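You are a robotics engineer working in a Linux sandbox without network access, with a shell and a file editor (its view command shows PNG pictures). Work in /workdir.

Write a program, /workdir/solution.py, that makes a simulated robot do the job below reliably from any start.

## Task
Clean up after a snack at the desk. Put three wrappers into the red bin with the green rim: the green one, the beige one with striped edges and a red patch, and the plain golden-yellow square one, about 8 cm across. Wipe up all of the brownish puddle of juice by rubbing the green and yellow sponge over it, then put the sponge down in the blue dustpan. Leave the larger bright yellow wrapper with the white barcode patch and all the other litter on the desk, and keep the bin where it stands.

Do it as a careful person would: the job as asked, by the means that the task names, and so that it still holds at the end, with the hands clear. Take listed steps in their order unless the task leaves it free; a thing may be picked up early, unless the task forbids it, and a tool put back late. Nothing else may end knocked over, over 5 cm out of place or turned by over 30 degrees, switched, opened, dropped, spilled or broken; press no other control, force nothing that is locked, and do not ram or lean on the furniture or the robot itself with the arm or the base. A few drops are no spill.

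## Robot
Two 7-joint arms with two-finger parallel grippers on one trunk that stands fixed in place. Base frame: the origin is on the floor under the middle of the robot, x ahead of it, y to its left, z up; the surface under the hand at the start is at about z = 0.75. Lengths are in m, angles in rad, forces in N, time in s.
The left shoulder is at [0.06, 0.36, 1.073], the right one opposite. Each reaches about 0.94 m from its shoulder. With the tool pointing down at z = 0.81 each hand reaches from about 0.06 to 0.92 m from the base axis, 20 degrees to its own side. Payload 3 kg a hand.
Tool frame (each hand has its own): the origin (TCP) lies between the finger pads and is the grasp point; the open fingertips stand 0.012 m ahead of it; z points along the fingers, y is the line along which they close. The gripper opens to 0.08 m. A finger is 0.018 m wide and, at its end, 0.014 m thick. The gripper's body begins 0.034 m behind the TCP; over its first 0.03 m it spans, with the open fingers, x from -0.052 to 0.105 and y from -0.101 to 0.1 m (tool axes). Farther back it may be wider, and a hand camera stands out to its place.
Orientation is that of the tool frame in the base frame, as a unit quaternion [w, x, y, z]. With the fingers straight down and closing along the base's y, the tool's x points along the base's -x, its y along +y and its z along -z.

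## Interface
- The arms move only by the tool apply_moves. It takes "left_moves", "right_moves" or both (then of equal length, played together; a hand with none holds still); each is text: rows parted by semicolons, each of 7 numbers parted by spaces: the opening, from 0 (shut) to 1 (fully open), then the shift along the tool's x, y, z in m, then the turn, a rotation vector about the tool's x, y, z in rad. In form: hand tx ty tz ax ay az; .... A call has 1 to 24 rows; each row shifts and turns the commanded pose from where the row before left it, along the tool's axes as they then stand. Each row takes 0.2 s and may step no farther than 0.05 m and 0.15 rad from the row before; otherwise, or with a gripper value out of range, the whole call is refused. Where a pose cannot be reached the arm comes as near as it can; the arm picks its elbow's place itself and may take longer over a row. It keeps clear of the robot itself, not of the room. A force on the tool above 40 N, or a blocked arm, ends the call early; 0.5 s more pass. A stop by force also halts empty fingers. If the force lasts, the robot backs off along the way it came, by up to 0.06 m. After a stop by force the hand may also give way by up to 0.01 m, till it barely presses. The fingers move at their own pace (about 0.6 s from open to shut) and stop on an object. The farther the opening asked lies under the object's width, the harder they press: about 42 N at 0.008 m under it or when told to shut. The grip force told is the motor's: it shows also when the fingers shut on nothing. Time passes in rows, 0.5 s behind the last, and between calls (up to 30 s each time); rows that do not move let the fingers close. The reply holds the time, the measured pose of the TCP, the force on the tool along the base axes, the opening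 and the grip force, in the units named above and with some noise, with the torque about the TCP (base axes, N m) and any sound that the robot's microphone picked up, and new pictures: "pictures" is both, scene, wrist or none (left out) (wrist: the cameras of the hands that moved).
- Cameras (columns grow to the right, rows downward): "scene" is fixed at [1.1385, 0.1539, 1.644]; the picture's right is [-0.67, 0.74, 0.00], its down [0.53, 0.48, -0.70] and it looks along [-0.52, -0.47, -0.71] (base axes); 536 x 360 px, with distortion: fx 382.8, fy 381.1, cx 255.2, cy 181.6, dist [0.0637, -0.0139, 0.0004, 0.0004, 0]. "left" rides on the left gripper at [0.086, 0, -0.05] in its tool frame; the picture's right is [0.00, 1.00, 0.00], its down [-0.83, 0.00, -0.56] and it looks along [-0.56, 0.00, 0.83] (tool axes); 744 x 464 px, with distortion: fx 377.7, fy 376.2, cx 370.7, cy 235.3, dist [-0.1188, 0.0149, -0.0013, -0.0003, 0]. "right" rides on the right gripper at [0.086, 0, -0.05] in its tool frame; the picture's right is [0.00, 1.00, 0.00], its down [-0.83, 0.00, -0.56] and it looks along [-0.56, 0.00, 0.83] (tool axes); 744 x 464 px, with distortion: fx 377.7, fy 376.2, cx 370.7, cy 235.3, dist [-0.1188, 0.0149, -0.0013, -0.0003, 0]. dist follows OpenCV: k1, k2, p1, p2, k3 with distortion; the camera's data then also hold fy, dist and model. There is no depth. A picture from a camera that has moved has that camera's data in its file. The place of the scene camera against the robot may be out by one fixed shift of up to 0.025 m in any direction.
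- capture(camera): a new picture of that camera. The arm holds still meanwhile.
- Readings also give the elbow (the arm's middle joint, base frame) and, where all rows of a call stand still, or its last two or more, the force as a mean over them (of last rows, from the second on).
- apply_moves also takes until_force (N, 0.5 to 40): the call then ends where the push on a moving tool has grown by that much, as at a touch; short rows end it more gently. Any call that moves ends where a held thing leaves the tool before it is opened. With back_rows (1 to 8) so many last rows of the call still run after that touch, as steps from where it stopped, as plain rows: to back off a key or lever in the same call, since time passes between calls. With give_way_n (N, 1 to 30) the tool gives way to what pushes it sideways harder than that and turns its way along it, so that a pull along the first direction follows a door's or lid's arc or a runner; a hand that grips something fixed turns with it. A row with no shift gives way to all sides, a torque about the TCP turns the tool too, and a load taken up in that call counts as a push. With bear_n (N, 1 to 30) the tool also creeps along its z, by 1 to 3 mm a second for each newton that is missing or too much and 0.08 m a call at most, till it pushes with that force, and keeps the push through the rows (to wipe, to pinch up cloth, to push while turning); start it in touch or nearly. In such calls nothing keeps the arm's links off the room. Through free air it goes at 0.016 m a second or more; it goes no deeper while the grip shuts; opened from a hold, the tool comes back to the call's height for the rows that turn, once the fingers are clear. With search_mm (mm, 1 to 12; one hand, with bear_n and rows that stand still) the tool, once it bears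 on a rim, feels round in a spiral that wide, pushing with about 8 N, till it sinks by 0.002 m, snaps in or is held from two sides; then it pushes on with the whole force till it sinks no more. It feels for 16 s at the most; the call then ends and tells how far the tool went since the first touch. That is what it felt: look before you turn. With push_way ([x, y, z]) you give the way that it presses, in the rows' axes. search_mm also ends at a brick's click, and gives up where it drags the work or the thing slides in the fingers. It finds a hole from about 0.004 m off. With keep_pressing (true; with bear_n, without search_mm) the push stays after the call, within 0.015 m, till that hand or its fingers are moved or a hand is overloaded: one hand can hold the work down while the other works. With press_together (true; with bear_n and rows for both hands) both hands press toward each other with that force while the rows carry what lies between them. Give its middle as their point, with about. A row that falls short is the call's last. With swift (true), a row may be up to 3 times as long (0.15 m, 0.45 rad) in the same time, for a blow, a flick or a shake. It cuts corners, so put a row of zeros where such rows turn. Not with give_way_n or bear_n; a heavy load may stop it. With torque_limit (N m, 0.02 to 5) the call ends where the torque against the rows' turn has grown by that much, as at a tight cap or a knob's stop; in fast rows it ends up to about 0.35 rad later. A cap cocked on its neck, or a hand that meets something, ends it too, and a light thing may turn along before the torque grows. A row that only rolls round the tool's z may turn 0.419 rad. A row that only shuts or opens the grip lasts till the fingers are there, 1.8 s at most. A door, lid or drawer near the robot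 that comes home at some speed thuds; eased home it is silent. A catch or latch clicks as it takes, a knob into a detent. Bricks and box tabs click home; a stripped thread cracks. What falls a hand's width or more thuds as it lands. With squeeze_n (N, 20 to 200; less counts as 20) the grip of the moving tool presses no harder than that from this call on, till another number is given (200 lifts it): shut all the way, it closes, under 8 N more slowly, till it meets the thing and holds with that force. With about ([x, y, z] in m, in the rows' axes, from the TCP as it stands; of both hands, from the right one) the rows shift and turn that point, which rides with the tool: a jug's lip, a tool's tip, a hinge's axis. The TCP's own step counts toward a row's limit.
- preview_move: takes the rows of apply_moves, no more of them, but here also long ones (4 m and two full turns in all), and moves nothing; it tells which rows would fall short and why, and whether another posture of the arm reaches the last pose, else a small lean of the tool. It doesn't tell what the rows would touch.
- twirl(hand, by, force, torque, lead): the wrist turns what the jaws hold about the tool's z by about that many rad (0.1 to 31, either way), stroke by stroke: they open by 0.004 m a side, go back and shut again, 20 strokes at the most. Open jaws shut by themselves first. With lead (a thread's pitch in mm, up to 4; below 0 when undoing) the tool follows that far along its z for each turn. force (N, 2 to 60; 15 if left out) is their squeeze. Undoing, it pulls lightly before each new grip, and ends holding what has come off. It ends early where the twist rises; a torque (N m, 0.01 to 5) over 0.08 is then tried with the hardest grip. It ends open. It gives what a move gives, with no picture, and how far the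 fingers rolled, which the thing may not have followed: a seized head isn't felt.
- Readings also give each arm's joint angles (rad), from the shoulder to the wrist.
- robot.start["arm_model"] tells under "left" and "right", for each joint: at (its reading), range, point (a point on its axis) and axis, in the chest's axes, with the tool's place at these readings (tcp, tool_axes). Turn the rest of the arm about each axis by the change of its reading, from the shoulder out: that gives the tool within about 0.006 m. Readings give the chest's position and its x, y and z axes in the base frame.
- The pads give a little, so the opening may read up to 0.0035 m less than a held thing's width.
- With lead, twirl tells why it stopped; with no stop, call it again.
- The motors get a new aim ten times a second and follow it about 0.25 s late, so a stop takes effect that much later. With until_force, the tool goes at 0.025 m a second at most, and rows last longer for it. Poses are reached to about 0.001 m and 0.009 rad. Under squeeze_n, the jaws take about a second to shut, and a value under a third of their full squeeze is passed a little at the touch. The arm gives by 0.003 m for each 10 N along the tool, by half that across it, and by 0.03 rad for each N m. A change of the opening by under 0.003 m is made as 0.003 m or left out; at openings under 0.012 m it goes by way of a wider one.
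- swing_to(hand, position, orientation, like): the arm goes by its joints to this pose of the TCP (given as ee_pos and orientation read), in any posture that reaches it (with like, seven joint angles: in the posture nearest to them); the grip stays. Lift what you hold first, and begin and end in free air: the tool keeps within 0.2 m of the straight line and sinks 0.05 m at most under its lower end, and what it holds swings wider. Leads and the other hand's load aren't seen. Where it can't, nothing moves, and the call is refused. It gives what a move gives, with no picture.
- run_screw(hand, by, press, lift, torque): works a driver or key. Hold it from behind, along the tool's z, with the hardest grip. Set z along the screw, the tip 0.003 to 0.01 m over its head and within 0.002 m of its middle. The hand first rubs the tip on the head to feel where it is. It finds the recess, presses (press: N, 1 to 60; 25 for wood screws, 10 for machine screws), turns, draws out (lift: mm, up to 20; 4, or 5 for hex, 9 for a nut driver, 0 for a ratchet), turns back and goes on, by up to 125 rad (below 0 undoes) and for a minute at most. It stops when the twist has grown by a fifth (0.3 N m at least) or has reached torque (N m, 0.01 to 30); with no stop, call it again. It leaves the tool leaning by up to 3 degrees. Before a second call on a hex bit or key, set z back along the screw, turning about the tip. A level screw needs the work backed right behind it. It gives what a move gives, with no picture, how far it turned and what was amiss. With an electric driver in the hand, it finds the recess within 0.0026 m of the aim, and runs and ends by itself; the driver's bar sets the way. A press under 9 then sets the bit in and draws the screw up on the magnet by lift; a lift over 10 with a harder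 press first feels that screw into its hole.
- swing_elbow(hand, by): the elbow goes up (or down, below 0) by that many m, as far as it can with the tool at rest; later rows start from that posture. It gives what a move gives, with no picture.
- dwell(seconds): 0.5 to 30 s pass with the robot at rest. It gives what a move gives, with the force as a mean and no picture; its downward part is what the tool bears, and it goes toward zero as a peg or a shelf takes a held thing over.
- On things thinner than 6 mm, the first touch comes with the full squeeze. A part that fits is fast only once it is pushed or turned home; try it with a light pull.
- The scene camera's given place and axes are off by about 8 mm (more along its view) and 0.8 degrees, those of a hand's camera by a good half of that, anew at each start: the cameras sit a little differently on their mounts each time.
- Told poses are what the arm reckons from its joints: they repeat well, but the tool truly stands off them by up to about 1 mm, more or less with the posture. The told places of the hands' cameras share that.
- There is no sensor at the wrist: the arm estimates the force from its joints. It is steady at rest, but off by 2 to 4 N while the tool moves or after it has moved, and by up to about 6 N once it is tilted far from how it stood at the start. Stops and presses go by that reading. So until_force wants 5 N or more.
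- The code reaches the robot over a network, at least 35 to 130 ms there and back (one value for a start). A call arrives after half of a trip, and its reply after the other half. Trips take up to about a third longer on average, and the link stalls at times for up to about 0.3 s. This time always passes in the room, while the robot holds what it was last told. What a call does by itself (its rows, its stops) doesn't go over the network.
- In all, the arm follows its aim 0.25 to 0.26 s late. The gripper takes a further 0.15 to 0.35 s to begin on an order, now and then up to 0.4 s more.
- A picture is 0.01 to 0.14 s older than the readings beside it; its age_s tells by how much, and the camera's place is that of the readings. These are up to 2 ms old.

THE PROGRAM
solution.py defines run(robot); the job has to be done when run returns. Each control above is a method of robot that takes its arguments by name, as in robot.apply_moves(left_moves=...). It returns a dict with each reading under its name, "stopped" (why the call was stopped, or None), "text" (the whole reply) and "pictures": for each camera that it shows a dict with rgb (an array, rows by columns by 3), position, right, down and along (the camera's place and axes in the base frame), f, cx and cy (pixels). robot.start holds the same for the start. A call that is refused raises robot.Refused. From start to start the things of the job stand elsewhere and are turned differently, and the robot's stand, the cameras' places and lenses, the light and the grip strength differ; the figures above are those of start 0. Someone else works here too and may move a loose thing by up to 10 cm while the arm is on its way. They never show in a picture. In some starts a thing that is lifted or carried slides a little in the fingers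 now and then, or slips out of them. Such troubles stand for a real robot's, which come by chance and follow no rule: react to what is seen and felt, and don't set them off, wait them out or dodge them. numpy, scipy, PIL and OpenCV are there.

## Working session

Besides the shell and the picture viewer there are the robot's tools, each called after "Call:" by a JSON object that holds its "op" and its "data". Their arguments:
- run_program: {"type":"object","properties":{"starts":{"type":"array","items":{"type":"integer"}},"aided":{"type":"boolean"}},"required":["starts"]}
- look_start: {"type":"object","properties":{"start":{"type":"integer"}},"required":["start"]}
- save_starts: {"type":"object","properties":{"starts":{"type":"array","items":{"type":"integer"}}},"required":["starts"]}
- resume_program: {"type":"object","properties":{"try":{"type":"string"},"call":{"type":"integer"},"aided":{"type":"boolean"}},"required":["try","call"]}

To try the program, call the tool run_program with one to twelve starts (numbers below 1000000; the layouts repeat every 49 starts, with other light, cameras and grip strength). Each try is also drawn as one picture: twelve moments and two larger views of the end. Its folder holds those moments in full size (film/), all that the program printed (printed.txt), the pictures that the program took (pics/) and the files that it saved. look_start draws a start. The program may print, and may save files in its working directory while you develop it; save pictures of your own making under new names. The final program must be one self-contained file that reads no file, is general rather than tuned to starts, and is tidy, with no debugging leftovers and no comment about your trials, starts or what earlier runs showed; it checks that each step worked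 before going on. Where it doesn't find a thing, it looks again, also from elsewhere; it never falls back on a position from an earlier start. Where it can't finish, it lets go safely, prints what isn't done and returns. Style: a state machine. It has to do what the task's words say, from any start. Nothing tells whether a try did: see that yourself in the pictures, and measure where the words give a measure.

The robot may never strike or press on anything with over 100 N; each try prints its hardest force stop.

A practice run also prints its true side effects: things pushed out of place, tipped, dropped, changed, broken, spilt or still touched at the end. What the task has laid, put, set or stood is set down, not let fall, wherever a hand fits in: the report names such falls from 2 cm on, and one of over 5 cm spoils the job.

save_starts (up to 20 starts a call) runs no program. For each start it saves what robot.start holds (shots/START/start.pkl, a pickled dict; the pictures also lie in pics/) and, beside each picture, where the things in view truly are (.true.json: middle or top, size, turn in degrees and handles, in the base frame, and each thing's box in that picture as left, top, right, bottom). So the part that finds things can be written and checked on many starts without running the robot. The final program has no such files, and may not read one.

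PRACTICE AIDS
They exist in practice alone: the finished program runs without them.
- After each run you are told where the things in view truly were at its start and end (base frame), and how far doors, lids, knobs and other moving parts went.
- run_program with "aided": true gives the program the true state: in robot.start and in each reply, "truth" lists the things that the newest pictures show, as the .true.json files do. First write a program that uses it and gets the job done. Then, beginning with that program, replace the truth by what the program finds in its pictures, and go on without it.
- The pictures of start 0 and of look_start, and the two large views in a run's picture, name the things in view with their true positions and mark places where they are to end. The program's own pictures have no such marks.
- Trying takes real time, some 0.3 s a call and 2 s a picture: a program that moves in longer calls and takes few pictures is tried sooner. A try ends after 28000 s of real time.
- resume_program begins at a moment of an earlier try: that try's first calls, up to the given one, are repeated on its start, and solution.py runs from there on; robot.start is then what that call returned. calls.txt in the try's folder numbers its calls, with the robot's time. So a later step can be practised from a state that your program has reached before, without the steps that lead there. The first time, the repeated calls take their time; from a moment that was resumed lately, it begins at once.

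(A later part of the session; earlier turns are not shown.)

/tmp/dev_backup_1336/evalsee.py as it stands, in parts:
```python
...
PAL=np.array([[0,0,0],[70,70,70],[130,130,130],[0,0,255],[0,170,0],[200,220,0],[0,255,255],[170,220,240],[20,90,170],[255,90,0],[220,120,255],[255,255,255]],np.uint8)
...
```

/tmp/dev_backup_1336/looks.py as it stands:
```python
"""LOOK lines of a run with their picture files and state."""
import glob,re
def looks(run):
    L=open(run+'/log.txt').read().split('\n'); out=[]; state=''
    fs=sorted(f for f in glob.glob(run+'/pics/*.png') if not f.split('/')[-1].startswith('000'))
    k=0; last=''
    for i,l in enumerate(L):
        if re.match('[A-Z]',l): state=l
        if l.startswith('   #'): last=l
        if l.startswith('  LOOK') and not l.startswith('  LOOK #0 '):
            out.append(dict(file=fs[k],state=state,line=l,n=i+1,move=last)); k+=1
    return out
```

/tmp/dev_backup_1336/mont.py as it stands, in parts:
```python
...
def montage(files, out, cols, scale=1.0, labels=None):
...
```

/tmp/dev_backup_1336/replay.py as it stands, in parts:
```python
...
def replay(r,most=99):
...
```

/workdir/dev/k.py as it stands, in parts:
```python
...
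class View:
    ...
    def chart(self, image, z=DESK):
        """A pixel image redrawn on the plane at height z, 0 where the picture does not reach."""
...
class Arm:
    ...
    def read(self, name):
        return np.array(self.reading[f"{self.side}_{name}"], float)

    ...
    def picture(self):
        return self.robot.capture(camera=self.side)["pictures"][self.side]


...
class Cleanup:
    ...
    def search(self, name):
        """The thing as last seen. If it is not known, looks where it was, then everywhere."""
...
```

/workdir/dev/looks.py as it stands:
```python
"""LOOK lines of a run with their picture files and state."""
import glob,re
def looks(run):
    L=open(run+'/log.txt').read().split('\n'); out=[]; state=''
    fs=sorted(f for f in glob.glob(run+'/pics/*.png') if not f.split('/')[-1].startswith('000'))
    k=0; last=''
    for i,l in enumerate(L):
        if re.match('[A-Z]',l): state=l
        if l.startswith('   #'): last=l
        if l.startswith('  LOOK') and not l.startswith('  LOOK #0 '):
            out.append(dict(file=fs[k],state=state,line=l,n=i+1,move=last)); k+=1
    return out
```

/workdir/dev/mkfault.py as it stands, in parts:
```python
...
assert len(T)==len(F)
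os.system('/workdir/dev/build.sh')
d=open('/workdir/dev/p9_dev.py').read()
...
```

View /workdir/view/a.png

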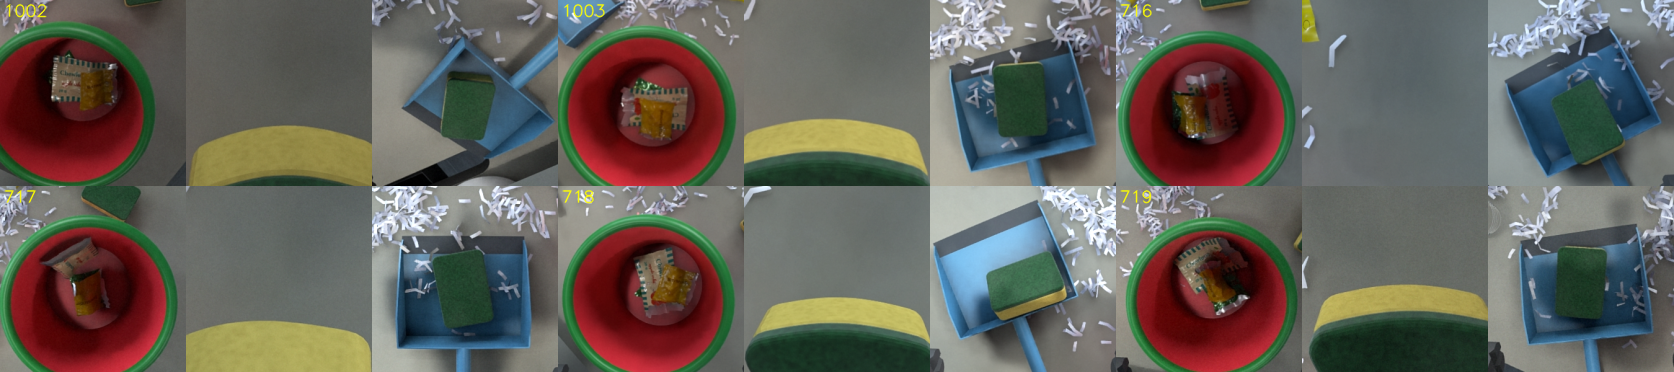

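```bash
cd /workdir; python3 - <<'P'
import glob,re,sys,numpy as np
dev=[];jumps=[]
for f in sorted(glob.glob('runs/0[123]*/log.txt')):
    n=int(f[5:8])
    if n not in (19,20,21,22,23,32,34): continue
    t=open(f).read()
    p=re.findall(r"plan_stow \w cost \S+ \[(.*?)\] (\{.*?\})",t); c=re.search(r'CHECK_DUSTPAN.*?sponge\[(.*?)\]',t,re.S)
    if p and c:
        pose=np.array(p[-1][0].split(),float); v=eval(p[-1][1]); h=np.array([np.cos(pose[3]),np.sin(pose[3])])
        d=np.array(c[1].split(),float)-(pose[:2]+v['offset']*h); dev.append((round(1000*d@h),round(1000*(d@[-h[1],h[0]])),f[5:-8]))
    last={}; touched=set()
    for l in t.split('\n'):
        if re.match('DISCARD_WRAPPER',l): touched.add(l.split()[1])
        if l.startswith('WIPE'): touched.add('sponge')
        if l.startswith('  LOOK') and not l.startswith('  LOOK #0 '):
            for name,xy,rest in re.findall(r'([a-z]+)\[(-?[\d.]+ -?[\d.]+)\]([^,]*)',l.split('|')[1]):
                if 'part' in rest or name in touched: continue
                xy=np.array(xy.split(),float)
                if name in last and np.linalg.norm(xy-last[name])>0.025: jumps.append((f[5:-8],name,last[name],xy))
                last[name]=xy
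print(len(dev)); a=np.array([d[:2] for d in dev]); print(a.mean(0),a.std(0)); print(sorted(dev,key=lambda d:-np.hypot(d[0],d[1]))[:8]); print(*jumps,sep='\n')
P
```

```text
73
[0.90410959 1.10958904] [2.55977516 2.52419331]
[(6, 7, '032_start2456'), (6, 4, '019_start1477'), (7, 1, '032_start2492'), (7, 0, '023_start1966'), (-4, 5, '019_start1471'), (5, 4, '032_start2478'), (-2, 6, '034_start2489'), (6, -1, '019_start1490')]
('019_start1471', 'beige', array([0.651, 0.003]), array([0.623, 0.005]))
('019_start1471', 'beige', array([0.623, 0.005]), array([0.65 , 0.014]))
('019_start1476', 'rail', array([ 1.158, -0.045]), array([ 1.154, -0.219]))
('019_start1477', 'rail', array([ 0.906, -0.199]), array([ 1.241, -0.494]))
('019_start1477', 'rail', array([ 1.241, -0.494]), array([ 0.91 , -0.294]))
('019_start1477', 'rail', array([ 0.91 , -0.294]), array([ 0.906, -0.113]))
('019_start1477', 'rail', array([ 0.906, -0.113]), array([ 1.193, -0.235]))
('019_start1477', 'rail', array([ 1.193, -0.235]), array([ 0.91 , -0.294]))
('019_start1477', 'rail', array([ 0.91 , -0.294]), array([ 0.906, -0.115]))
('019_start1477', 'rail', array([ 0.906, -0.115]), array([ 1.185, -0.237]))
('019_start1477', 'rail', array([ 1.185, -0.237]), array([ 0.91 , -0.284]))
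('019_start1477', 'rail', array([ 0.91 , -0.284]), array([ 1.192, -0.323]))
('019_start1477', 'rail', array([ 1.192, -0.323]), array([ 0.906, -0.114]))
('019_start1479', 'rail', array([ 1.002, -0.17 ]), array([ 1.002, -0.278]))
('019_start1479', 'rail', array([ 1.002, -0.278]), array([ 1.23 , -0.074]))
('019_start1479', 'rail', array([ 1.23 , -0.074]), array([ 1.244, -0.32 ]))
('019_start1479', 'rail', array([ 1.244, -0.32 ]), array([ 1.022, -0.172]))
('019_start1479', 'rail', array([ 1.022, -0.172]), array([ 1.244, -0.325]))
('019_start1479', 'rail', array([ 1.244, -0.325]), array([ 1.022, -0.177]))
('019_start1479', 'rail', array([ 1.022, -0.177]), array([1.24, 0.01]))
('019_start1479', 'rail', array([1.24, 0.01]), array([ 1.244, -0.325]))
('019_start1479', 'rail', array([ 1.244, -0.325]), array([ 1.023, -0.148]))
('019_start1479', 'rail', array([ 1.023, -0.148]), array([ 1.002, -0.279]))
('019_start1484', 'rail', array([ 0.95 , -0.224]), array([ 0.95 , -0.287]))
('019_start1484', 'rail', array([ 0.95 , -0.287]), array([ 1.242, -0.121]))
('019_start1484', 'rail', array([ 1.242, -0.121]), array([ 1.246, -0.276]))
('019_start1484', 'rail', array([ 1.246, -0.276]), array([ 0.95 , -0.119]))
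('019_start1484', 'rail', array([ 0.95 , -0.119]), array([ 0.958, -0.33 ]))
('019_start1484', 'rail', array([ 0.958, -0.33 ]), array([ 1.232, -0.007]))
('019_start1484', 'rail', array([ 1.232, -0.007]), array([ 0.95 , -0.282]))
('019_start1484', 'rail', array([ 0.95 , -0.282]), array([ 0.95, -0.12]))
('019_start1490', 'rail', array([ 0.958, -0.198]), array([ 1.24e+00, -1.00e-03]))
('019_start1490', 'rail', array([ 1.24e+00, -1.00e-03]), array([ 0.958, -0.113]))
('019_start1490', 'rail', array([ 0.958, -0.113]), array([ 1.231, -0.031]))
('019_start1490', 'rail', array([ 1.231, -0.031]), array([ 0.958, -0.382]))
('019_start1490', 'rail', array([ 0.958, -0.382]), array([1.24 , 0.018]))
('019_start1490', 'rail', array([1.24 , 0.018]), array([ 0.907, -0.207]))
('019_start1490', 'rail', array([ 0.907, -0.207]), array([ 0.958, -0.107]))
('019_start1491', 'rail', array([ 0.994, -0.187]), array([ 1.245, -0.291]))
('019_start1491', 'rail', array([ 1.245, -0.291]), array([ 1.182, -0.401]))
('019_start1491', 'rail', array([ 1.182, -0.401]), array([ 0.998, -0.144]))
('019_start1491', 'rail', array([ 0.998, -0.144]), array([ 1.245, -0.294]))
('019_start1492', 'rail', array([ 1.002, -0.134]), array([ 1.001, -0.246]))
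('019_start1492', 'rail', array([ 1.001, -0.246]), array([ 1.239, -0.061]))
('019_start1492', 'rail', array([ 1.239, -0.061]), array([ 0.926, -0.217]))
('019_start1492', 'rail', array([ 0.926, -0.217]), array([ 0.998, -0.256]))
('019_start1492', 'rail', array([ 0.998, -0.256]), array([ 1.213, -0.218]))
('019_start1492', 'rail', array([ 1.213, -0.218]), array([ 1.015, -0.148]))
('019_start1497', 'rail', array([ 0.892, -0.209]), array([ 0.894, -0.1  ]))
('019_start1497', 'puddle', array([ 0.341, -0.237]), array([ 0.368, -0.235]))
('019_start1512', 'rail', array([ 0.954, -0.338]), array([ 0.95 , -0.114]))
('019_start1512', 'rail', array([ 0.95 , -0.114]), array([ 0.95 , -0.328]))
('019_start1512', 'rail', array([ 0.95 , -0.328]), array([ 0.95 , -0.111]))
('019_start1515', 'rail', array([ 0.906, -0.143]), array([ 1.177, -0.361]))
('019_start1515', 'rail', array([ 1.177, -0.361]), array([ 0.906, -0.27 ]))
('019_start1515', 'rail', array([ 0.906, -0.27 ]), array([ 1.205, -0.475]))
('019_start1515', 'rail', array([ 1.205, -0.475]), array([ 0.906, -0.273]))
('019_start1515', 'rail', array([ 0.906, -0.273]), array([ 1.168, -0.331]))
('019_start1515', 'rail', array([ 1.168, -0.331]), array([ 0.915, -0.235]))
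('019_start1515', 'rail', array([ 0.915, -0.235]), array([ 0.906, -0.264]))
('019_start1515', 'rail', array([ 0.906, -0.264]), array([ 1.239, -0.394]))
('019_start1515', 'rail', array([ 1.239, -0.394]), array([ 0.915, -0.226]))
('020_start1479', 'rail', array([ 1.002, -0.142]), array([ 1.01, -0.26]))
('020_start1479', 'rail', array([ 1.01, -0.26]), array([ 1.244, -0.394]))
('020_start1479', 'rail', array([ 1.244, -0.394]), array([ 1.011, -0.251]))
('020_start1479', 'rail', array([ 1.011, -0.251]), array([ 1.058, -0.371]))
('020_start1479', 'rail', array([ 1.058, -0.371]), array([ 1.005, -0.36 ]))
('022_start1966', 'sponge', array([0.721, 0.123]), array([0.676, 0.11 ]))
('022_start1991', 'large', array([ 0.419, -0.386]), array([0.694, 0.13 ]))
('034_start2530', 'puddle', array([ 0.354, -0.23 ]), array([ 0.523, -0.232]))
('034_start2530', 'puddle', array([ 0.523, -0.232]), array([ 0.354, -0.232]))
```

```bash
cd /workdir; grep -n -o -E 'LOOK #[0-9]+|puddle\[[^]]*\]( part)?|^[A-Z_]+ ' runs/034_start2530/log.txt | awk -F: '{a[$1]=a[$1]" "$2} END{for(k in a)print k,a[k]}' | sort -n | grep -E 'puddle|TAKE|WIPE'; cat > /tmp/pud.py <<'P'
import sys,glob,re; sys.path.insert(0,'/workdir/dev')
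from replay import *
for l,sc,v,seen in replay('runs/034_start2530',30):
    if 'puddle' in seen:
        t=seen['puddle']; hsv=[np.median(v.chart(v.hsv[...,k].copy())[t.mask]) for k in range(3)]
        print(l['line'][:12],np.round(t.centre[:2],3),'area %.1f doubt %.4f'%(t.mask.sum()*.04,t.doubt),np.round(hsv,2),list(seen),'kept',np.round(sc.things['puddle'].centre[:2],3))
        if t.centre[0]>0.5:
            im=v.picture['rgb'][:,:,::-1]; montage([im,PAL[v.labels]],'view/a.png',2,0.8)
P
python3 /tmp/pud.py
```

```text
2  LOOK #0 puddle[0.367 -0.234] part
69  LOOK #40 puddle[0.354 -0.230]
94  TAKE_SPONGE 
97  LOOK #57 puddle[0.523 -0.232]
100  LOOK #59 puddle[0.354 -0.232]
111  WIPE 
  LOOK #40 r [ 0.354 -0.23 ] area 39.3 doubt 0.0085 [28.97  0.48  1.28] ['bin', 'dustpan', 'sponge', 'large wrapper', 'golden wrapper', 'puddle'] kept [ 0.354 -0.23 ]
  LOOK #57 r [ 0.523 -0.232] area 11.6 doubt 0.0096 [33.92  0.58  0.74] ['dustpan', 'puddle'] kept [ 0.523 -0.232]
  LOOK #59 r [ 0.354 -0.232] area 40.3 doubt 0.0069 [28.29  0.49  1.19] ['dustpan', 'sponge', 'large wrapper', 'puddle'] kept [ 0.354 -0.232]
```

View /workdir/view/a.png

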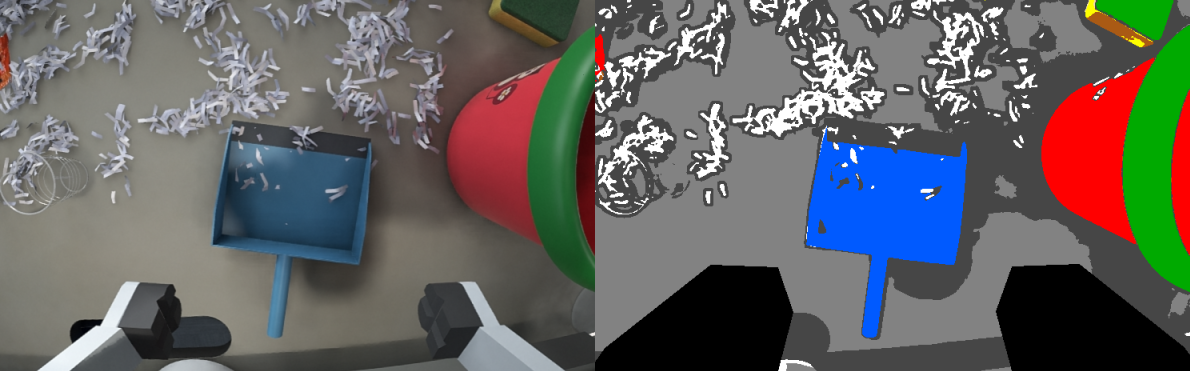

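```bash
cd /workdir/dev; ls; wc -l p*.py; cat p1_base.py
```

```text
__pycache__
armmodel.py
brief.sh
build.sh
cam.py
e1.py
e2.py
e3.py
e4.py
e5.py
e6.py
ed.py
ends.py
ends2.py
evalsee.py
exp_wipe.py
final_024.py
k.py
layouts.py
lib0.py
looks.py
mkfault.py
mont.py
offline.py
old1
old2
p1_base.py
p2_see.py
p3_kin.py
p4_plan.py
p5_arm.py
p6_job.py
p8_fault.py
p9_dev.py
replay.py
stats.py
stats2.py
wafer.pkl
  128 p1_base.py
  511 p2_see.py
  168 p3_kin.py
  401 p4_plan.py
  140 p5_arm.py
  411 p6_job.py
   49 p8_fault.py
   85 p9_dev.py
 1893 total
"""Cleans up a desk: three wrappers into the bin, the juice wiped up, the sponge into the dustpan.

The hand cameras find the things by colour and shape. Each pose of the hand is chosen among
many for reach and for clearance from what stands about. A state machine runs the steps, checks
each one by touch and by sight, and repeats what did not work.
"""
from collections import Counter
from contextlib import suppress
from dataclasses import dataclass, field
from enum import Enum, auto

import cv2
import numpy as np
from scipy import ndimage, optimize
from scipy.spatial import distance
from scipy.spatial.transform import Rotation

# Lengths are in m, angles in rad, forces in N.
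DESK = 0.75
UP = np.array([0.0, 0.0, 1.0])
RANDOM = np.random.default_rng(0)

FINGERS_DOWN = np.diag([-1.0, 1.0, -1.0])
FULL_OPENING = 0.08
FINGERTIP = 0.012
WRIST_BEHIND_TCP = 0.207
WRIST_RANGE = 0.80
CAMERA_PLACE = np.array([0.086, 0.0, -0.05])
CAMERA_SLANT = 0.598
# The outline of the white side of a fully open finger, as y and z in the tool frame.
FINGER_OUTLINE = [(0.0395, -0.0123), (0.0493, -0.0026), (0.0493, 0.0117), (0.0540, 0.0117),
                  (0.0540, -0.0011), (0.0645, -0.0180)]
FINGER_SIDE = 0.009

BIN_TOP = DESK + 0.202
BIN_MOUTH = 0.090
BIN_RIM = 0.112
SPONGE_HALF = np.array([0.046, 0.031, 0.016])
CAP_HEIGHT = DESK + 0.244
RAIL_TOP = DESK + 0.130

# The dustpan's own frame: the origin is the middle of its floor, x runs towards the handle.
PAN_HALF = np.array([0.069, 0.084])
PAN_FLOOR = 0.003
PAN_WALL = 0.055
PAN_LIP = 0.022
PAN_HANDLE = 0.106


# ---------------------------------------------------------------------------------- geometry

def heading(angle):
    """Level unit vectors at these angles from the base's x."""
    return np.stack([np.cos(angle), np.sin(angle), np.zeros_like(angle)], axis=-1)


def along(angle, ahead, aside=0.0):
    """Level vectors given by their parts along a bearing and to the left of it."""
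    return (heading(angle) * np.asarray(ahead)[..., None]
            + heading(angle + np.pi / 2) * np.asarray(aside)[..., None])


def bearing(vector):
    return np.arctan2(vector[..., 1], vector[..., 0])


def wrapped(angle, period=2 * np.pi):
    return (angle + period / 2) % period - period / 2


def turned(vector):
    return Rotation.from_rotvec(vector).as_matrix()


def at_height(point, z):
    return np.array([point[0], point[1], z])


def level_distance(a, b):
    return np.linalg.norm(np.asarray(a)[..., :2] - np.asarray(b)[..., :2], axis=-1)


def poses(position, yaw, ahead=0.0, aside=0.0):
    """Poses of the hand as x, y, z, yaw and a level vector for its lean.

    At zero lean the fingers point down and the camera faces `yaw`. The fingertips lean `ahead`
    along that bearing and `aside` to the left of it.
    """
    yaw = np.asarray(yaw, float)
    lean = along(yaw, ahead, aside)[..., :2]
    position = np.broadcast_to(position, yaw.shape + (3,))
    return np.concatenate([position, yaw[..., None], lean], axis=-1)


def tool_axes(pose):
    tilt = turned(np.stack([pose[..., 5], -pose[..., 4], 0 * pose[..., 3]], axis=-1))
    return tilt @ turned(UP * pose[..., 3:4]) @ FINGERS_DOWN


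def carrying(pose, point, place):
    """The poses shifted so that a point of the tool frame comes to lie at `place`."""
    offset = (tool_axes(pose) @ np.asarray(point)[..., None])[..., 0]
    return np.concatenate([place - offset, pose[..., 3:]], axis=-1)


def raised(pose, by):
    return pose + [0, 0, by, 0, 0, 0]


def combinations(*choices):
    return [grid.ravel() for grid in np.meshgrid(*choices, indexing="ij")]


def ring(centre, radius, z, spacing=0.015):
    angles = np.linspace(0, 2 * np.pi, int(2 * np.pi * radius / spacing) + 4, endpoint=False)
    return at_height(centre, z) + radius * heading(angles)


def chain(*points, spacing=0.008):
    """Points along the straight lines from each of the given points to the next."""
    return np.vstack([np.linspace(a, b, int(np.linalg.norm(np.subtract(b, a)) / spacing) + 2)
                      for a, b in zip(points, points[1:])])


def corners(low, high):
    return np.stack(combinations(*zip(low, high)), axis=1)
```

```bash
cd /workdir/dev; cat p2_see.py
```

```text
# -------------------------------------------------------------------------------------- sight

UNSEEN, PLAIN, BARE, RED, GREEN, TEAL, YELLOW, BEIGE, BROWN, BLUE, PINK, PALE = range(12)

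# Hue (degrees), saturation and brightness once the bare desk has been made white.
COLOURS = [
    (BEIGE, (25, 75), (0.13, 0.42), (0.95, 9)),
    (BEIGE, (25, 110), (0.06, 0.42), (1.25, 9)),
    (RED, (335, 372), (0.45, 1), (0.10, 9)),
    (GREEN, (85, 162), (0.24, 1), (0.15, 9)),
    (TEAL, (162, 194), (0.20, 1), (0.35, 9)),
    (YELLOW, (38, 72), (0.42, 1), (0.45, 9)),
    (BROWN, (17, 38), (0.33, 1), (0.45, 9)),
    (BLUE, (194, 230), (0.34, 1), (0.25, 9)),
    (PINK, (295, 340), (0.24, 0.6), (0.90, 9)),
]

# What a wrapper can be mistaken for when only a part of that thing shows.
LOOK_ALIKES = {"green wrapper": ["sponge"], "beige wrapper": ["large wrapper"],
               "golden wrapper": ["sponge", "large wrapper"]}

# A chart is a picture redrawn on a level plane: its rows run along x, its columns along y.
CELL = 0.002
CHART_ORIGIN = np.array([0.1, -0.9])
CHART = CHART_ORIGIN + CELL * np.stack(np.mgrid[:600, :750], axis=-1).astype(np.float32)


def disc(radius):
    size = 2 * int(round(radius / CELL)) + 1
    return cv2.getStructuringElement(cv2.MORPH_ELLIPSE, (size, size))


def grown(mask, radius):
    return cv2.dilate(mask.astype(np.uint8), disc(radius)) > 0


def shrunk(mask, radius):
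    return cv2.erode(mask.astype(np.uint8), disc(radius)) > 0


def blobs(mask, least_area):
    """The connected parts of a chart mask, the largest first."""
    _, index, stats, _ = cv2.connectedComponentsWithStats(mask.astype(np.uint8))
    areas = stats[1:, cv2.CC_STAT_AREA] * CELL ** 2
    return [index == k + 1 for k in np.argsort(-areas) if areas[k] >= least_area]


def convex(mask):
    hull = np.zeros(mask.shape, np.uint8)
    cv2.fillConvexPoly(hull, cv2.convexHull(cv2.findNonZero(mask.astype(np.uint8))), 1)
    return hull > 0


def pixels_of(picture, local):
    """Where points, given in the camera's axes, lie in its picture."""
    k1, k2, p1, p2, k3 = (float(k) for k in picture["dist"])
    depth = np.maximum(local[..., 2], 1e-3)
    x, y = np.clip(local[..., 0] / depth, -2, 2), np.clip(local[..., 1] / depth, -2, 2)
    r2 = x * x + y * y
    scale = np.maximum(1 + r2 * (k1 + r2 * (k2 + r2 * k3)), 0.7)
    across = x * scale + 2 * p1 * x * y + p2 * (r2 + 2 * x * x)
    down = y * scale + p1 * (r2 + 2 * y * y) + 2 * p2 * x * y
    return np.stack([picture["cx"] + picture["f"] * across,
                     picture["cy"] + picture["fy"] * down], axis=-1)


def hand_pixels(picture, points, shift):
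    """Where points of the tool frame lie in the picture of a camera `shift` off its told place."""
    sine, cosine = np.sin(CAMERA_SLANT), np.cos(CAMERA_SLANT)
    axes = np.array([[0, 1, 0], [-cosine, 0, -sine], [-sine, 0, cosine]])
    return pixels_of(picture, (points - CAMERA_PLACE) @ axes.T - shift)


def find_camera_shift(picture):
    """How well the open fingers show, and how far they put the camera off its told place."""
    brightness = np.log(cv2.GaussianBlur(picture["rgb"].mean(axis=2), (0, 0), 0.8) + 1)
    outline = chain(*FINGER_OUTLINE, spacing=0.0015)
    inward = heading(bearing(np.gradient(outline, axis=0)) - np.pi / 2)[:, :2]
    shift = np.zeros(3)
    for step, count, gap in ((0.0015, 8, 0.0012), (0.0004, 5, 0.0005)):
        y, z = np.stack([outline + gap * inward, outline - gap * inward]).T
        points = np.vstack([np.stack([FINGER_SIDE + 0 * y, y * s, z], axis=-1) for s in (-1, 1)])
        offsets = step * np.arange(-count, count + 1)
        shifts = shift + np.stack(combinations(offsets, offsets, 1.6 * offsets), axis=1)
        columns, rows = hand_pixels(picture, points, shifts[:, None, None]).T
        inside, outside = ndimage.map_coordinates(brightness, [rows, columns], order=1,
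                                                  mode="nearest")
        contrast = np.clip(inside - outside, -0.3, 0.8).mean(axis=0)
        shift = shifts[contrast.argmax()]
    return contrast.max(), shift


class View:
    """One picture of a hand camera, its pixels labelled by colour."""

    def __init__(self, picture, shift, opening, load):
        self.picture = picture
        self.axes = np.array([picture[k] for k in ("right", "down", "along")], np.float32)
        self.eye = np.array(picture["position"], float) + shift @ self.axes
        self.rgb = cv2.GaussianBlur(picture["rgb"].astype(np.float32), (0, 0), 0.8) + 1
        self.free = self._free_of_hand(shift, opening, load)
        grey = self.rgb.mean(axis=2)
        spread = cv2.blur(grey ** 2, (9, 9)) - cv2.blur(grey, (9, 9)) ** 2
        self.smooth = spread < (0.05 * grey) ** 2 + 4
        self.hsv = self.labels = None
        self._lookup = {}

    def _free_of_hand(self, shift, opening, load):
        """The pixels that neither the fingers nor what they hold can cover."""
        inner = opening / 2 - 0.004
        shapes = [np.vstack([
            corners([-0.012, side * inner, -0.012], [0.012, side * (inner + 0.022), 0.015]),
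            corners([-0.012, side * inner, -0.034], [0.012, side * (inner + 0.038), -0.015])])
            for side in (-1, 1)]
        if load is not None:
            shapes.append(load.outline())
        free = np.ones(self.rgb.shape[:2], np.uint8)
        for shape in shapes:
            outline = hand_pixels(self.picture, shape, shift)
            cv2.fillConvexPoly(free, cv2.convexHull(outline.astype(np.int32)), 0)
        return free > 0

    def chart(self, image, z=DESK):
        """A pixel image redrawn on the plane at height z, 0 where the picture does not reach."""
        if z not in self._lookup:
            local = ((CHART - self.eye[:2].astype(np.float32)) @ self.axes[:, :2].T
                     + np.float32(z - self.eye[2]) * self.axes[:, 2])
            pixels = pixels_of(self.picture, local).astype(np.float32)
            pixels[local[..., 2] < 0.02] = -10
            self._lookup[z] = pixels
        if image.dtype == bool:
            return self.chart(image.astype(np.uint8), z) > 0
        return cv2.remap(image, self._lookup[z], None, cv2.INTER_NEAREST)

    def label(self, desk_colour):
        self.hsv = cv2.cvtColor(self.rgb / np.float32(desk_colour), cv2.COLOR_RGB2HSV)
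        hue, saturation, value = cv2.split(self.hsv)
        self.labels = np.full(hue.shape, PLAIN, np.uint8)
        self.labels[value > 1.25] = PALE
        self.labels[self.smooth & (saturation < 0.14) & (value > 0.68) & (value < 1.6)] = BARE
        for colour, hues, saturations, values in COLOURS:
            self.labels[((hue - hues[0]) % 360 < hues[1] - hues[0])
                        & (saturation > saturations[0]) & (saturation <= saturations[1])
                        & (value > values[0]) & (value < values[1])] = colour
        self.labels[~self.free] = UNSEEN

    def behind(self, centre, radius, bottom, top):
        """The part of the desk's chart that an upright cylinder covers or hides."""
        rays = CHART - self.eye[:2].astype(np.float32)
        to_centre = (centre[:2] - self.eye[:2]).astype(np.float32)
        first, last = ((self.eye[2] - z) / (self.eye[2] - DESK) for z in (top, bottom))
        share = np.clip(rays @ to_centre / ((rays * rays).sum(axis=2) + 1e-9), max(first, 0), last)
        return (np.linalg.norm(rays * share[..., None] - to_centre, axis=2) < radius) & (last > 0)


class Fit:
    """Matches a model, a list of convex parts with their colours, against a chart."""

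    def __init__(self, view, labels, z, seed, span):
        corner = np.maximum(((seed[:2] - span - CHART_ORIGIN) / CELL).astype(int), 0)
        size = int(2 * span / CELL)
        self.window = np.s_[corner[0]:corner[0] + size, corner[1]:corner[1] + size]
        self.origin = CHART_ORIGIN + corner * CELL
        self.labels, self.eye, self.z = labels[self.window], view.eye, z
        self.seen = self.labels != UNSEEN

    def draw(self, parts, pose):
        canvas = np.zeros(self.labels.shape, np.uint8)
        cosine, sine = np.cos(pose[2]), np.sin(pose[2])
        for points, colour in parts:
            level = points[:, :2] @ [[cosine, sine], [-sine, cosine]] + pose[:2] - self.eye[:2]
            stretch = (self.eye[2] - self.z) / np.maximum(self.eye[2] - points[:, 2:], 0.01)
            cells = (self.eye[:2] + level * stretch - self.origin)[:, ::-1] / CELL
            cv2.fillConvexPoly(canvas, cv2.convexHull(np.int32(cells * 16)), colour, shift=4)
        return canvas

    def tally(self, parts, pose):
        """How many cells agree with the model, how many are in view, and how many it has."""
        canvas = self.draw(parts, pose)
        coloured = canvas > PLAIN
        return (np.count_nonzero(coloured & (canvas == self.labels)),
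                np.count_nonzero(coloured & self.seen), np.count_nonzero(coloured))

    def cost(self, parts, pose):
        agree, in_view, _ = self.tally(parts, pose)
        return in_view - 2 * agree

    def judge(self, parts, pose):
        """The share of the model's visible part that agrees, and the share that is in view."""
        agree, in_view, whole = self.tally(parts, pose)
        return agree / max(in_view, 1), in_view / max(whole, 1)

    def best(self, parts, starts, keep=3):
        """The best pose, as x, y and yaw, that is reached from the most promising starts."""
        def refine(pose):
            simplex = np.vstack([pose, pose + np.diag([0.012, 0.012, 0.15])])
            return optimize.minimize(lambda p: self.cost(parts, p), pose, method="Nelder-Mead",
                                     options={"initial_simplex": simplex, "xatol": 1e-3,
                                              "fatol": 1, "maxfev": 150})

        starts = sorted(starts, key=lambda pose: self.cost(parts, pose))[:keep]
        return refine(min(map(refine, starts), key=lambda found: found.fun).x).x

    def silhouette(self, parts, pose):
        mask = np.zeros(CHART.shape[:2], bool)
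        mask[self.window] = self.draw(parts, pose) > 0
        return mask


@dataclass
class Sighting:
    """Where a thing was seen; `doubt` grows with the range and with how much of it was hidden."""
    centre: np.ndarray
    doubt: float
    whole: bool = True
    yaw: float = 0.0
    half: np.ndarray = None
    mask: np.ndarray = field(default=None, repr=False)


def sighting(view, centre, share_seen, **more):
    reach = np.linalg.norm(centre - view.eye)
    doubt = 0.002 + 0.012 * reach ** 2 / (view.eye[2] - centre[2]) + 0.03 * (1 - share_seen)
    return Sighting(centre, doubt, share_seen > 0.9, **more)


def starts_around(seed, offsets, yaws):
    x, y, yaw = combinations(offsets, offsets, yaws)
    return list(np.stack([seed[0] + x, seed[1] + y, yaw], axis=1))


def find_bin(view):
    if view.eye[2] < BIN_TOP + 0.07:
        return None
    labels = view.chart(view.labels, BIN_TOP)
    radii = np.hypot(*np.mgrid[-30:31, -30:31]) * 2 * CELL
    rim, mouth = (radii > BIN_MOUTH) & (radii < BIN_RIM), radii < BIN_MOUTH
    match = sum(cv2.filter2D(np.float32(labels[::2, ::2] == colour), -1, shape / shape.sum())
                for colour, shape in ((GREEN, rim), (RED, mouth)))
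    if match.max() < 0.55:
        return None
    seed = CHART[::2, ::2][np.unravel_index(match.argmax(), match.shape)]
    circles = [(0.072, DESK), (0.095, BIN_TOP - 0.028), (BIN_RIM, BIN_TOP - 0.026),
               (0.108, BIN_TOP - 0.005), (BIN_MOUTH, BIN_TOP - 0.005)]
    foot, neck, skirt, crown, inner = (ring((0, 0), r, z, 0.02) for r, z in circles)
    parts = [(np.vstack([foot, neck]), RED), (np.vstack([skirt, crown]), GREEN), (inner, RED)]
    fit = Fit(view, labels, BIN_TOP, seed, 0.16)
    pose = fit.best(parts, [np.r_[seed, 0.0]])
    agreement, share = fit.judge(parts, pose)
    if agreement < 0.7 or share < 0.35:
        return None
    return sighting(view, at_height(pose, BIN_TOP), share)


def find_tumbler(view):
    """The tall tumbler, by its pink cap."""
    if view.eye[2] < CAP_HEIGHT + 0.12:
        return None
    labels = view.chart(view.labels, CAP_HEIGHT)
    for cap in blobs(shrunk(labels == PINK, 0.006), 0.0002):
        if cap.sum() * CELL ** 2 < 0.004 and (labels[grown(cap, 0.06)] == TEAL).sum() > 40:
            share = np.mean(labels[grown(cap, 0.02)] != UNSEEN)
            return sighting(view, at_height(CHART[cap].mean(axis=0), CAP_HEIGHT), share)
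    return None


def find_rail(view):
    """The rail along the desk's back, by the straight lower edge of the reddish board above it."""
    if view.eye[2] < RAIL_TOP + 0.25:
        return None
    labels = view.chart(view.labels, RAIL_TOP)
    redness = view.chart(np.log(view.rgb[..., 0] / view.rgb[..., 1]), RAIL_TOP)
    plain = np.isin(labels, (PLAIN, BARE, BEIGE, PALE))[::2, ::2]
    points, redness = CHART[::2, ::2][plain], redness[::2, ::2][plain]
    best = (0.1, None)
    for yaw in np.linspace(-0.3, 0.3, 31):
        rows = ((points @ heading(yaw)[:2] + 0.5) / (2 * CELL)).astype(int)
        count, total = (ndimage.uniform_filter1d(np.bincount(rows, weights, 500).astype(float), 5)
                        for weights in (None, redness))
        mean = total / np.maximum(count, 1)
        step = np.where(np.minimum(count[6:], count[:-6]) > 60, mean[6:] - mean[:-6], 0)
        if step.max() > best[0]:
            edge = points[np.abs(rows - step.argmax() - 3) <= 1].mean(axis=0)
            front = at_height(edge, RAIL_TOP) - 0.042 * heading(yaw)
            best = (step.max(), sighting(view, front, 1.0, yaw=yaw))
    return best[1]


def pan_parts():
    (x, y), floor, top = PAN_HALF, DESK + PAN_FLOOR, DESK + PAN_WALL
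    sides = [np.array([[-x, s, DESK], [-x, s, DESK + 0.008], [x - 0.028, s, top], [x, s, top],
                       [x, s, DESK]]) for s in (-y, y)]
    parts = [corners([-x + PAN_LIP, -y, floor], [x, y, floor]), corners([x, -y, DESK], [x, y, top]),
             corners([x, -0.008, top - 0.019], [x + PAN_HANDLE, 0.008, top - 0.004]), *sides]
    return [(points, BLUE) for points in parts]


def find_pan(view, labels, known):
    """The dustpan, part of which the sponge may hide.

    A view of under half of it can only bear out the place where it is known to be.
    """
    parts, labels = pan_parts(), np.where(np.isin(labels, (GREEN, YELLOW)), UNSEEN, labels)
    before = [] if known is None else [np.r_[known.centre[:2], known.yaw]]
    for blob in blobs(shrunk(labels == BLUE, 0.004), 0.003)[:2]:
        seed = CHART[blob].mean(axis=0)
        fit = Fit(view, labels, DESK, seed, 0.26)
        starts = starts_around(seed, [-0.03, 0, 0.03], np.arange(0, 2 * np.pi, np.pi / 12))
        for pose, least_share in zip([fit.best(parts, starts + before, keep=6)] + before,
                                     (0.55, 0.2)):
            (agreement, share), mask = fit.judge(parts, pose), fit.silhouette(parts, pose)
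            if agreement > 0.65 and share > least_share and mask[blob].mean() > 0.85:
                return sighting(view, at_height(pose, DESK), share, yaw=pose[2], mask=mask)
    return None


def sponge_models():
    """The sponge lying green side up, green side down, and on its long edge."""
    (x, y, z), pad = SPONGE_HALF, 0.007
    top = DESK + 2 * z
    upright = [(corners([-x, -y, DESK], [x, y, top]), YELLOW),
               (corners([-x, -y, top - pad], [x, y, top]), GREEN)]
    flipped = [(corners([-x, -y, DESK], [x, y, DESK + pad]), GREEN),
               (corners([-x, -y, DESK + pad], [x, y, top]), YELLOW)]
    foam = (corners([-x, -z, DESK], [x, z - pad, DESK + 2 * y]), YELLOW)
    scourer = (corners([-x, z - pad, DESK], [x, z, DESK + 2 * y]), GREEN)
    on_edge = SPONGE_HALF[[0, 2, 1]]
    return [(upright, SPONGE_HALF), (flipped, SPONGE_HALF),
            ([foam, scourer], on_edge), ([scourer, foam], on_edge)]


def find_sponge(view, labels):
    """The sponge is the box of its size whose faces are evenly coloured, unlike crumpled foil."""
    labels = np.where((labels == BEIGE) & view.chart(view.hsv[..., 1] > 0.26), YELLOW, labels)
    coloured = np.isin(labels, (GREEN, YELLOW))
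    even = coloured & view.chart(view.smooth)
    best = (0.0, None)
    for blob in blobs(shrunk(even, 0.004), 0.0005)[:3]:
        seed = CHART[blob].mean(axis=0)
        fit = Fit(view, labels, DESK, seed, 0.14)
        under = seed + (view.eye[:2] - seed) * 2 * SPONGE_HALF[2] / (view.eye[2] - DESK)
        starts = starts_around(under, [-0.012, 0, 0.012], np.arange(0, 2 * np.pi, np.pi / 8))
        for parts, half in sponge_models():
            pose = fit.best(parts, starts, keep=2)
            (agreement, share), mask = fit.judge(parts, pose), fit.silhouette(parts, pose)
            fringe = grown(mask, 0.010) & ~grown(mask, 0.004) & (labels != UNSEEN)
            quality = agreement - 0.5 * coloured[fringe].sum() / max(fringe.sum(), 1)
            if quality > max(best[0], 0.72) and share > 0.6:
                best = (quality, sighting(view, at_height(pose, DESK + half[2]), share,
                                          yaw=pose[2], half=half, mask=mask))
            if quality > 0.85 and share > 0.6:
                return best[1]
    return best[1]


def flat_sighting(view, labels, mask):
    share = 1 - 2 * np.mean(labels[grown(mask, 0.006) & ~mask] == UNSEEN)
    centre = CHART[mask].mean(axis=0)
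    centre += (view.eye[:2] - centre) * 0.005 / (view.eye[2] - DESK)
    return sighting(view, at_height(centre, DESK), share, mask=mask)


def patches(view, labels, colours, gap):
    """Flat patches of these colours on the desk, bridged over gaps, each with its area."""
    mask = shrunk(grown(np.isin(labels, colours), gap), gap)
    for blob in map(convex, blobs(grown(shrunk(mask, 0.004), 0.004), 0.001)):
        if np.count_nonzero(labels[grown(blob, 0.03) & ~blob] == BARE) * CELL ** 2 > 0.0005:
            yield flat_sighting(view, labels, blob), blob.sum() * CELL ** 2


def find_flat_things(view, labels):
    """The wrappers and the puddle.

    The two yellow wrappers differ in length. The beige one has only small print on its back,
    which tells it from glare on the desk.
    """
    found = {}
    saturation, even = view.chart(view.hsv[..., 1].copy()), view.chart(view.smooth)
    for thing, area in patches(view, labels, (GREEN,), 0.006):
        if 0.0018 < area < 0.007 and thing.whole and np.mean(even[thing.mask]) < 0.4:
            found.setdefault("green wrapper", thing)
    for thing, area in patches(view, labels, (YELLOW,), 0.004):
        length = max(cv2.minAreaRect(np.float32(CHART[thing.mask]))[1])
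        if length > 0.1:
            if 0.0066 < area < 0.013:
                found.setdefault("large wrapper", thing)
        elif area > 0.0024 and thing.whole and np.median(saturation[thing.mask]) > 0.6:
            found.setdefault("golden wrapper", thing)
    for ground in ((BEIGE, PALE), (BEIGE,)):
        for thing, area in patches(view, labels, (TEAL, RED, *ground), 0.008):
            teal, red, beige = (np.mean(labels[thing.mask] == c) for c in (TEAL, RED, BEIGE))
            marks = sum((0.015 < teal < 0.4, 0.015 < red < 0.4, beige > 0.2))
            face_down = beige > 0.65 and np.mean(even[thing.mask]) < 0.75
            if 0.003 < area < 0.013 and (marks >= 2 or face_down):
                found.setdefault("beige wrapper", thing)
    for thing, area in patches(view, labels, (BROWN,), 0.002):
        if area < 0.02 and np.mean(labels[thing.mask] == BROWN) > 0.7:
            found.setdefault("puddle", thing)
    return found


def bin_contents(view, mouth):
    """The area of each colour that shows through the bin's mouth."""
    inside = level_distance(CHART, mouth) < BIN_MOUTH - 0.014
    return np.bincount(view.chart(view.labels, BIN_TOP)[inside], minlength=PALE + 1) * CELL ** 2


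def juice_left(view, labels, stain):
    """Where a stain's place is still browner than the desk around it, and what was not in view."""
    visible = shrunk(labels != UNSEEN, 0.004)
    around = grown(stain.mask, 0.035) & ~grown(stain.mask, 0.012) & (labels == BARE)
    if not around.any():
        return np.zeros_like(visible), stain.mask
    brownness = cv2.blur(view.chart(np.log(view.rgb[..., 0] / view.rgb[..., 2])), (3, 3))
    film = (brownness > np.median(brownness[around]) + 0.04) & visible & grown(stain.mask, 0.012)
    return grown(shrunk(film, 0.004), 0.004), stain.mask & ~visible


class Scene:
    """What is known of the desk, kept up to date from every picture."""

    def __init__(self):
        self.things = {}
        self.bare = np.zeros(CHART.shape[:2], bool)
        self.desk_colour, self.rails = {}, []
        self.camera_fits = {side: [(0.3, np.zeros(3))] for side in ("left", "right")}

    def take_in(self, side, picture, opening, load=None):
        """Reads a picture; returns the view and the things that it shows."""
        if opening > FULL_OPENING - 0.001:
            self.camera_fits[side].append(find_camera_shift(picture))
        _, shift = max(self.camera_fits[side], key=lambda fit: fit[0])
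        view = View(picture, shift, opening, load)
        view.label(self._desk_colour(side, view))
        seen = {}
        self._note(seen, "bin", find_bin(view))
        self._note(seen, "tumbler", find_tumbler(view))
        if load is None:
            self._note_rail(find_rail(view))
        labels = self.desk_chart(view)
        self._note(seen, "dustpan", find_pan(view, labels, self.things.get("dustpan")))
        if load is None:
            self._take_in_small_things(view, labels, seen)
        return view, seen

    def _take_in_small_things(self, view, labels, seen):
        """Only with an empty hand: a load could be taken for something on the desk."""
        self.bare |= shrunk(labels == BARE, 0.01)
        self._note(seen, "sponge", find_sponge(view, labels))
        if "sponge" in seen:
            labels[grown(seen["sponge"].mask, 0.004)] = PLAIN
        for name, thing in find_flat_things(view, labels).items():
            if all(level_distance(thing.centre, self.things[other].centre) > 0.045
                   for other in LOOK_ALIKES.get(name, ()) if other in self.things):
                self._note(seen, name, thing)

    def _desk_colour(self, side, view):
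        """The colour of the bare desk in this picture, which stands for the light's colour."""
        colours = view.chart(view.rgb)
        usable = view.chart(view.smooth & view.free)
        if not self.bare.any():
            usable &= level_distance(CHART, view.eye + 0.25 * heading(0.0)) < 0.25
        else:
            usable &= self.bare
        if side in self.desk_colour:
            ratio = np.log(colours[usable] / self.desk_colour[side])
            usable[usable] = (np.ptp(ratio, axis=1) < 0.25) & (np.abs(ratio[:, 1]) < 0.6)
        if usable.sum() * CELL ** 2 > 0.004:
            colour = np.median(colours[usable], axis=0)
            self.desk_colour.setdefault(side, colour)
            return colour
        return self.desk_colour.get(side, np.median(view.rgb[view.smooth], axis=0))

    def _note(self, seen, name, thing):
        """A sighting replaces the older one if it is surer, or if the thing has moved."""
        if thing is None:
            return
        seen[name], old = thing, self.things.get(name)
        if (old is None or thing.doubt <= old.doubt
                or old.doubt + thing.doubt < level_distance(old.centre, thing.centre) < 0.2):
            self.things[name] = thing

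    def _note_rail(self, rail):
        """The rail cannot move, so the median of its sightings counts."""
        if rail is not None:
            self.rails.append(rail)
            self.rails.sort(key=lambda seen: seen.centre @ heading(seen.yaw))
            self.things["rail"] = self.rails[(len(self.rails) - 1) // 2]

    def bare_now(self):
        """The part of the desk that was seen bare and that nothing has come to lie on since."""
        masks = [thing.mask for thing in self.things.values() if thing.mask is not None]
        return self.bare & ~np.any(masks, axis=0)

    def desk_chart(self, view):
        """The colour labels on the desk's plane, without what the tall things hide."""
        labels = view.chart(view.labels)
        for name, *cylinder in (("bin", 0.088, DESK, BIN_TOP), ("bin", 0.101, DESK + 0.08, BIN_TOP),
                                ("bin", BIN_RIM + 0.006, BIN_TOP - 0.035, BIN_TOP),
                                ("tumbler", 0.07, DESK, CAP_HEIGHT + 0.04)):
            if name in self.things:
                labels[view.behind(self.things[name].centre, *cylinder)] = UNSEEN
        if "rail" in self.things:
            rail = self.things["rail"]
            ahead = heading(rail.yaw)[:2]
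            gap = (rail.centre[:2] - view.eye[:2]) @ ahead
            stretch = (view.eye[2] - DESK) / max(view.eye[2] - DESK - 0.057, 0.01)
            labels[(CHART - view.eye[:2]) @ ahead > min(gap * stretch, gap + 0.1)] = UNSEEN
        return labels
```

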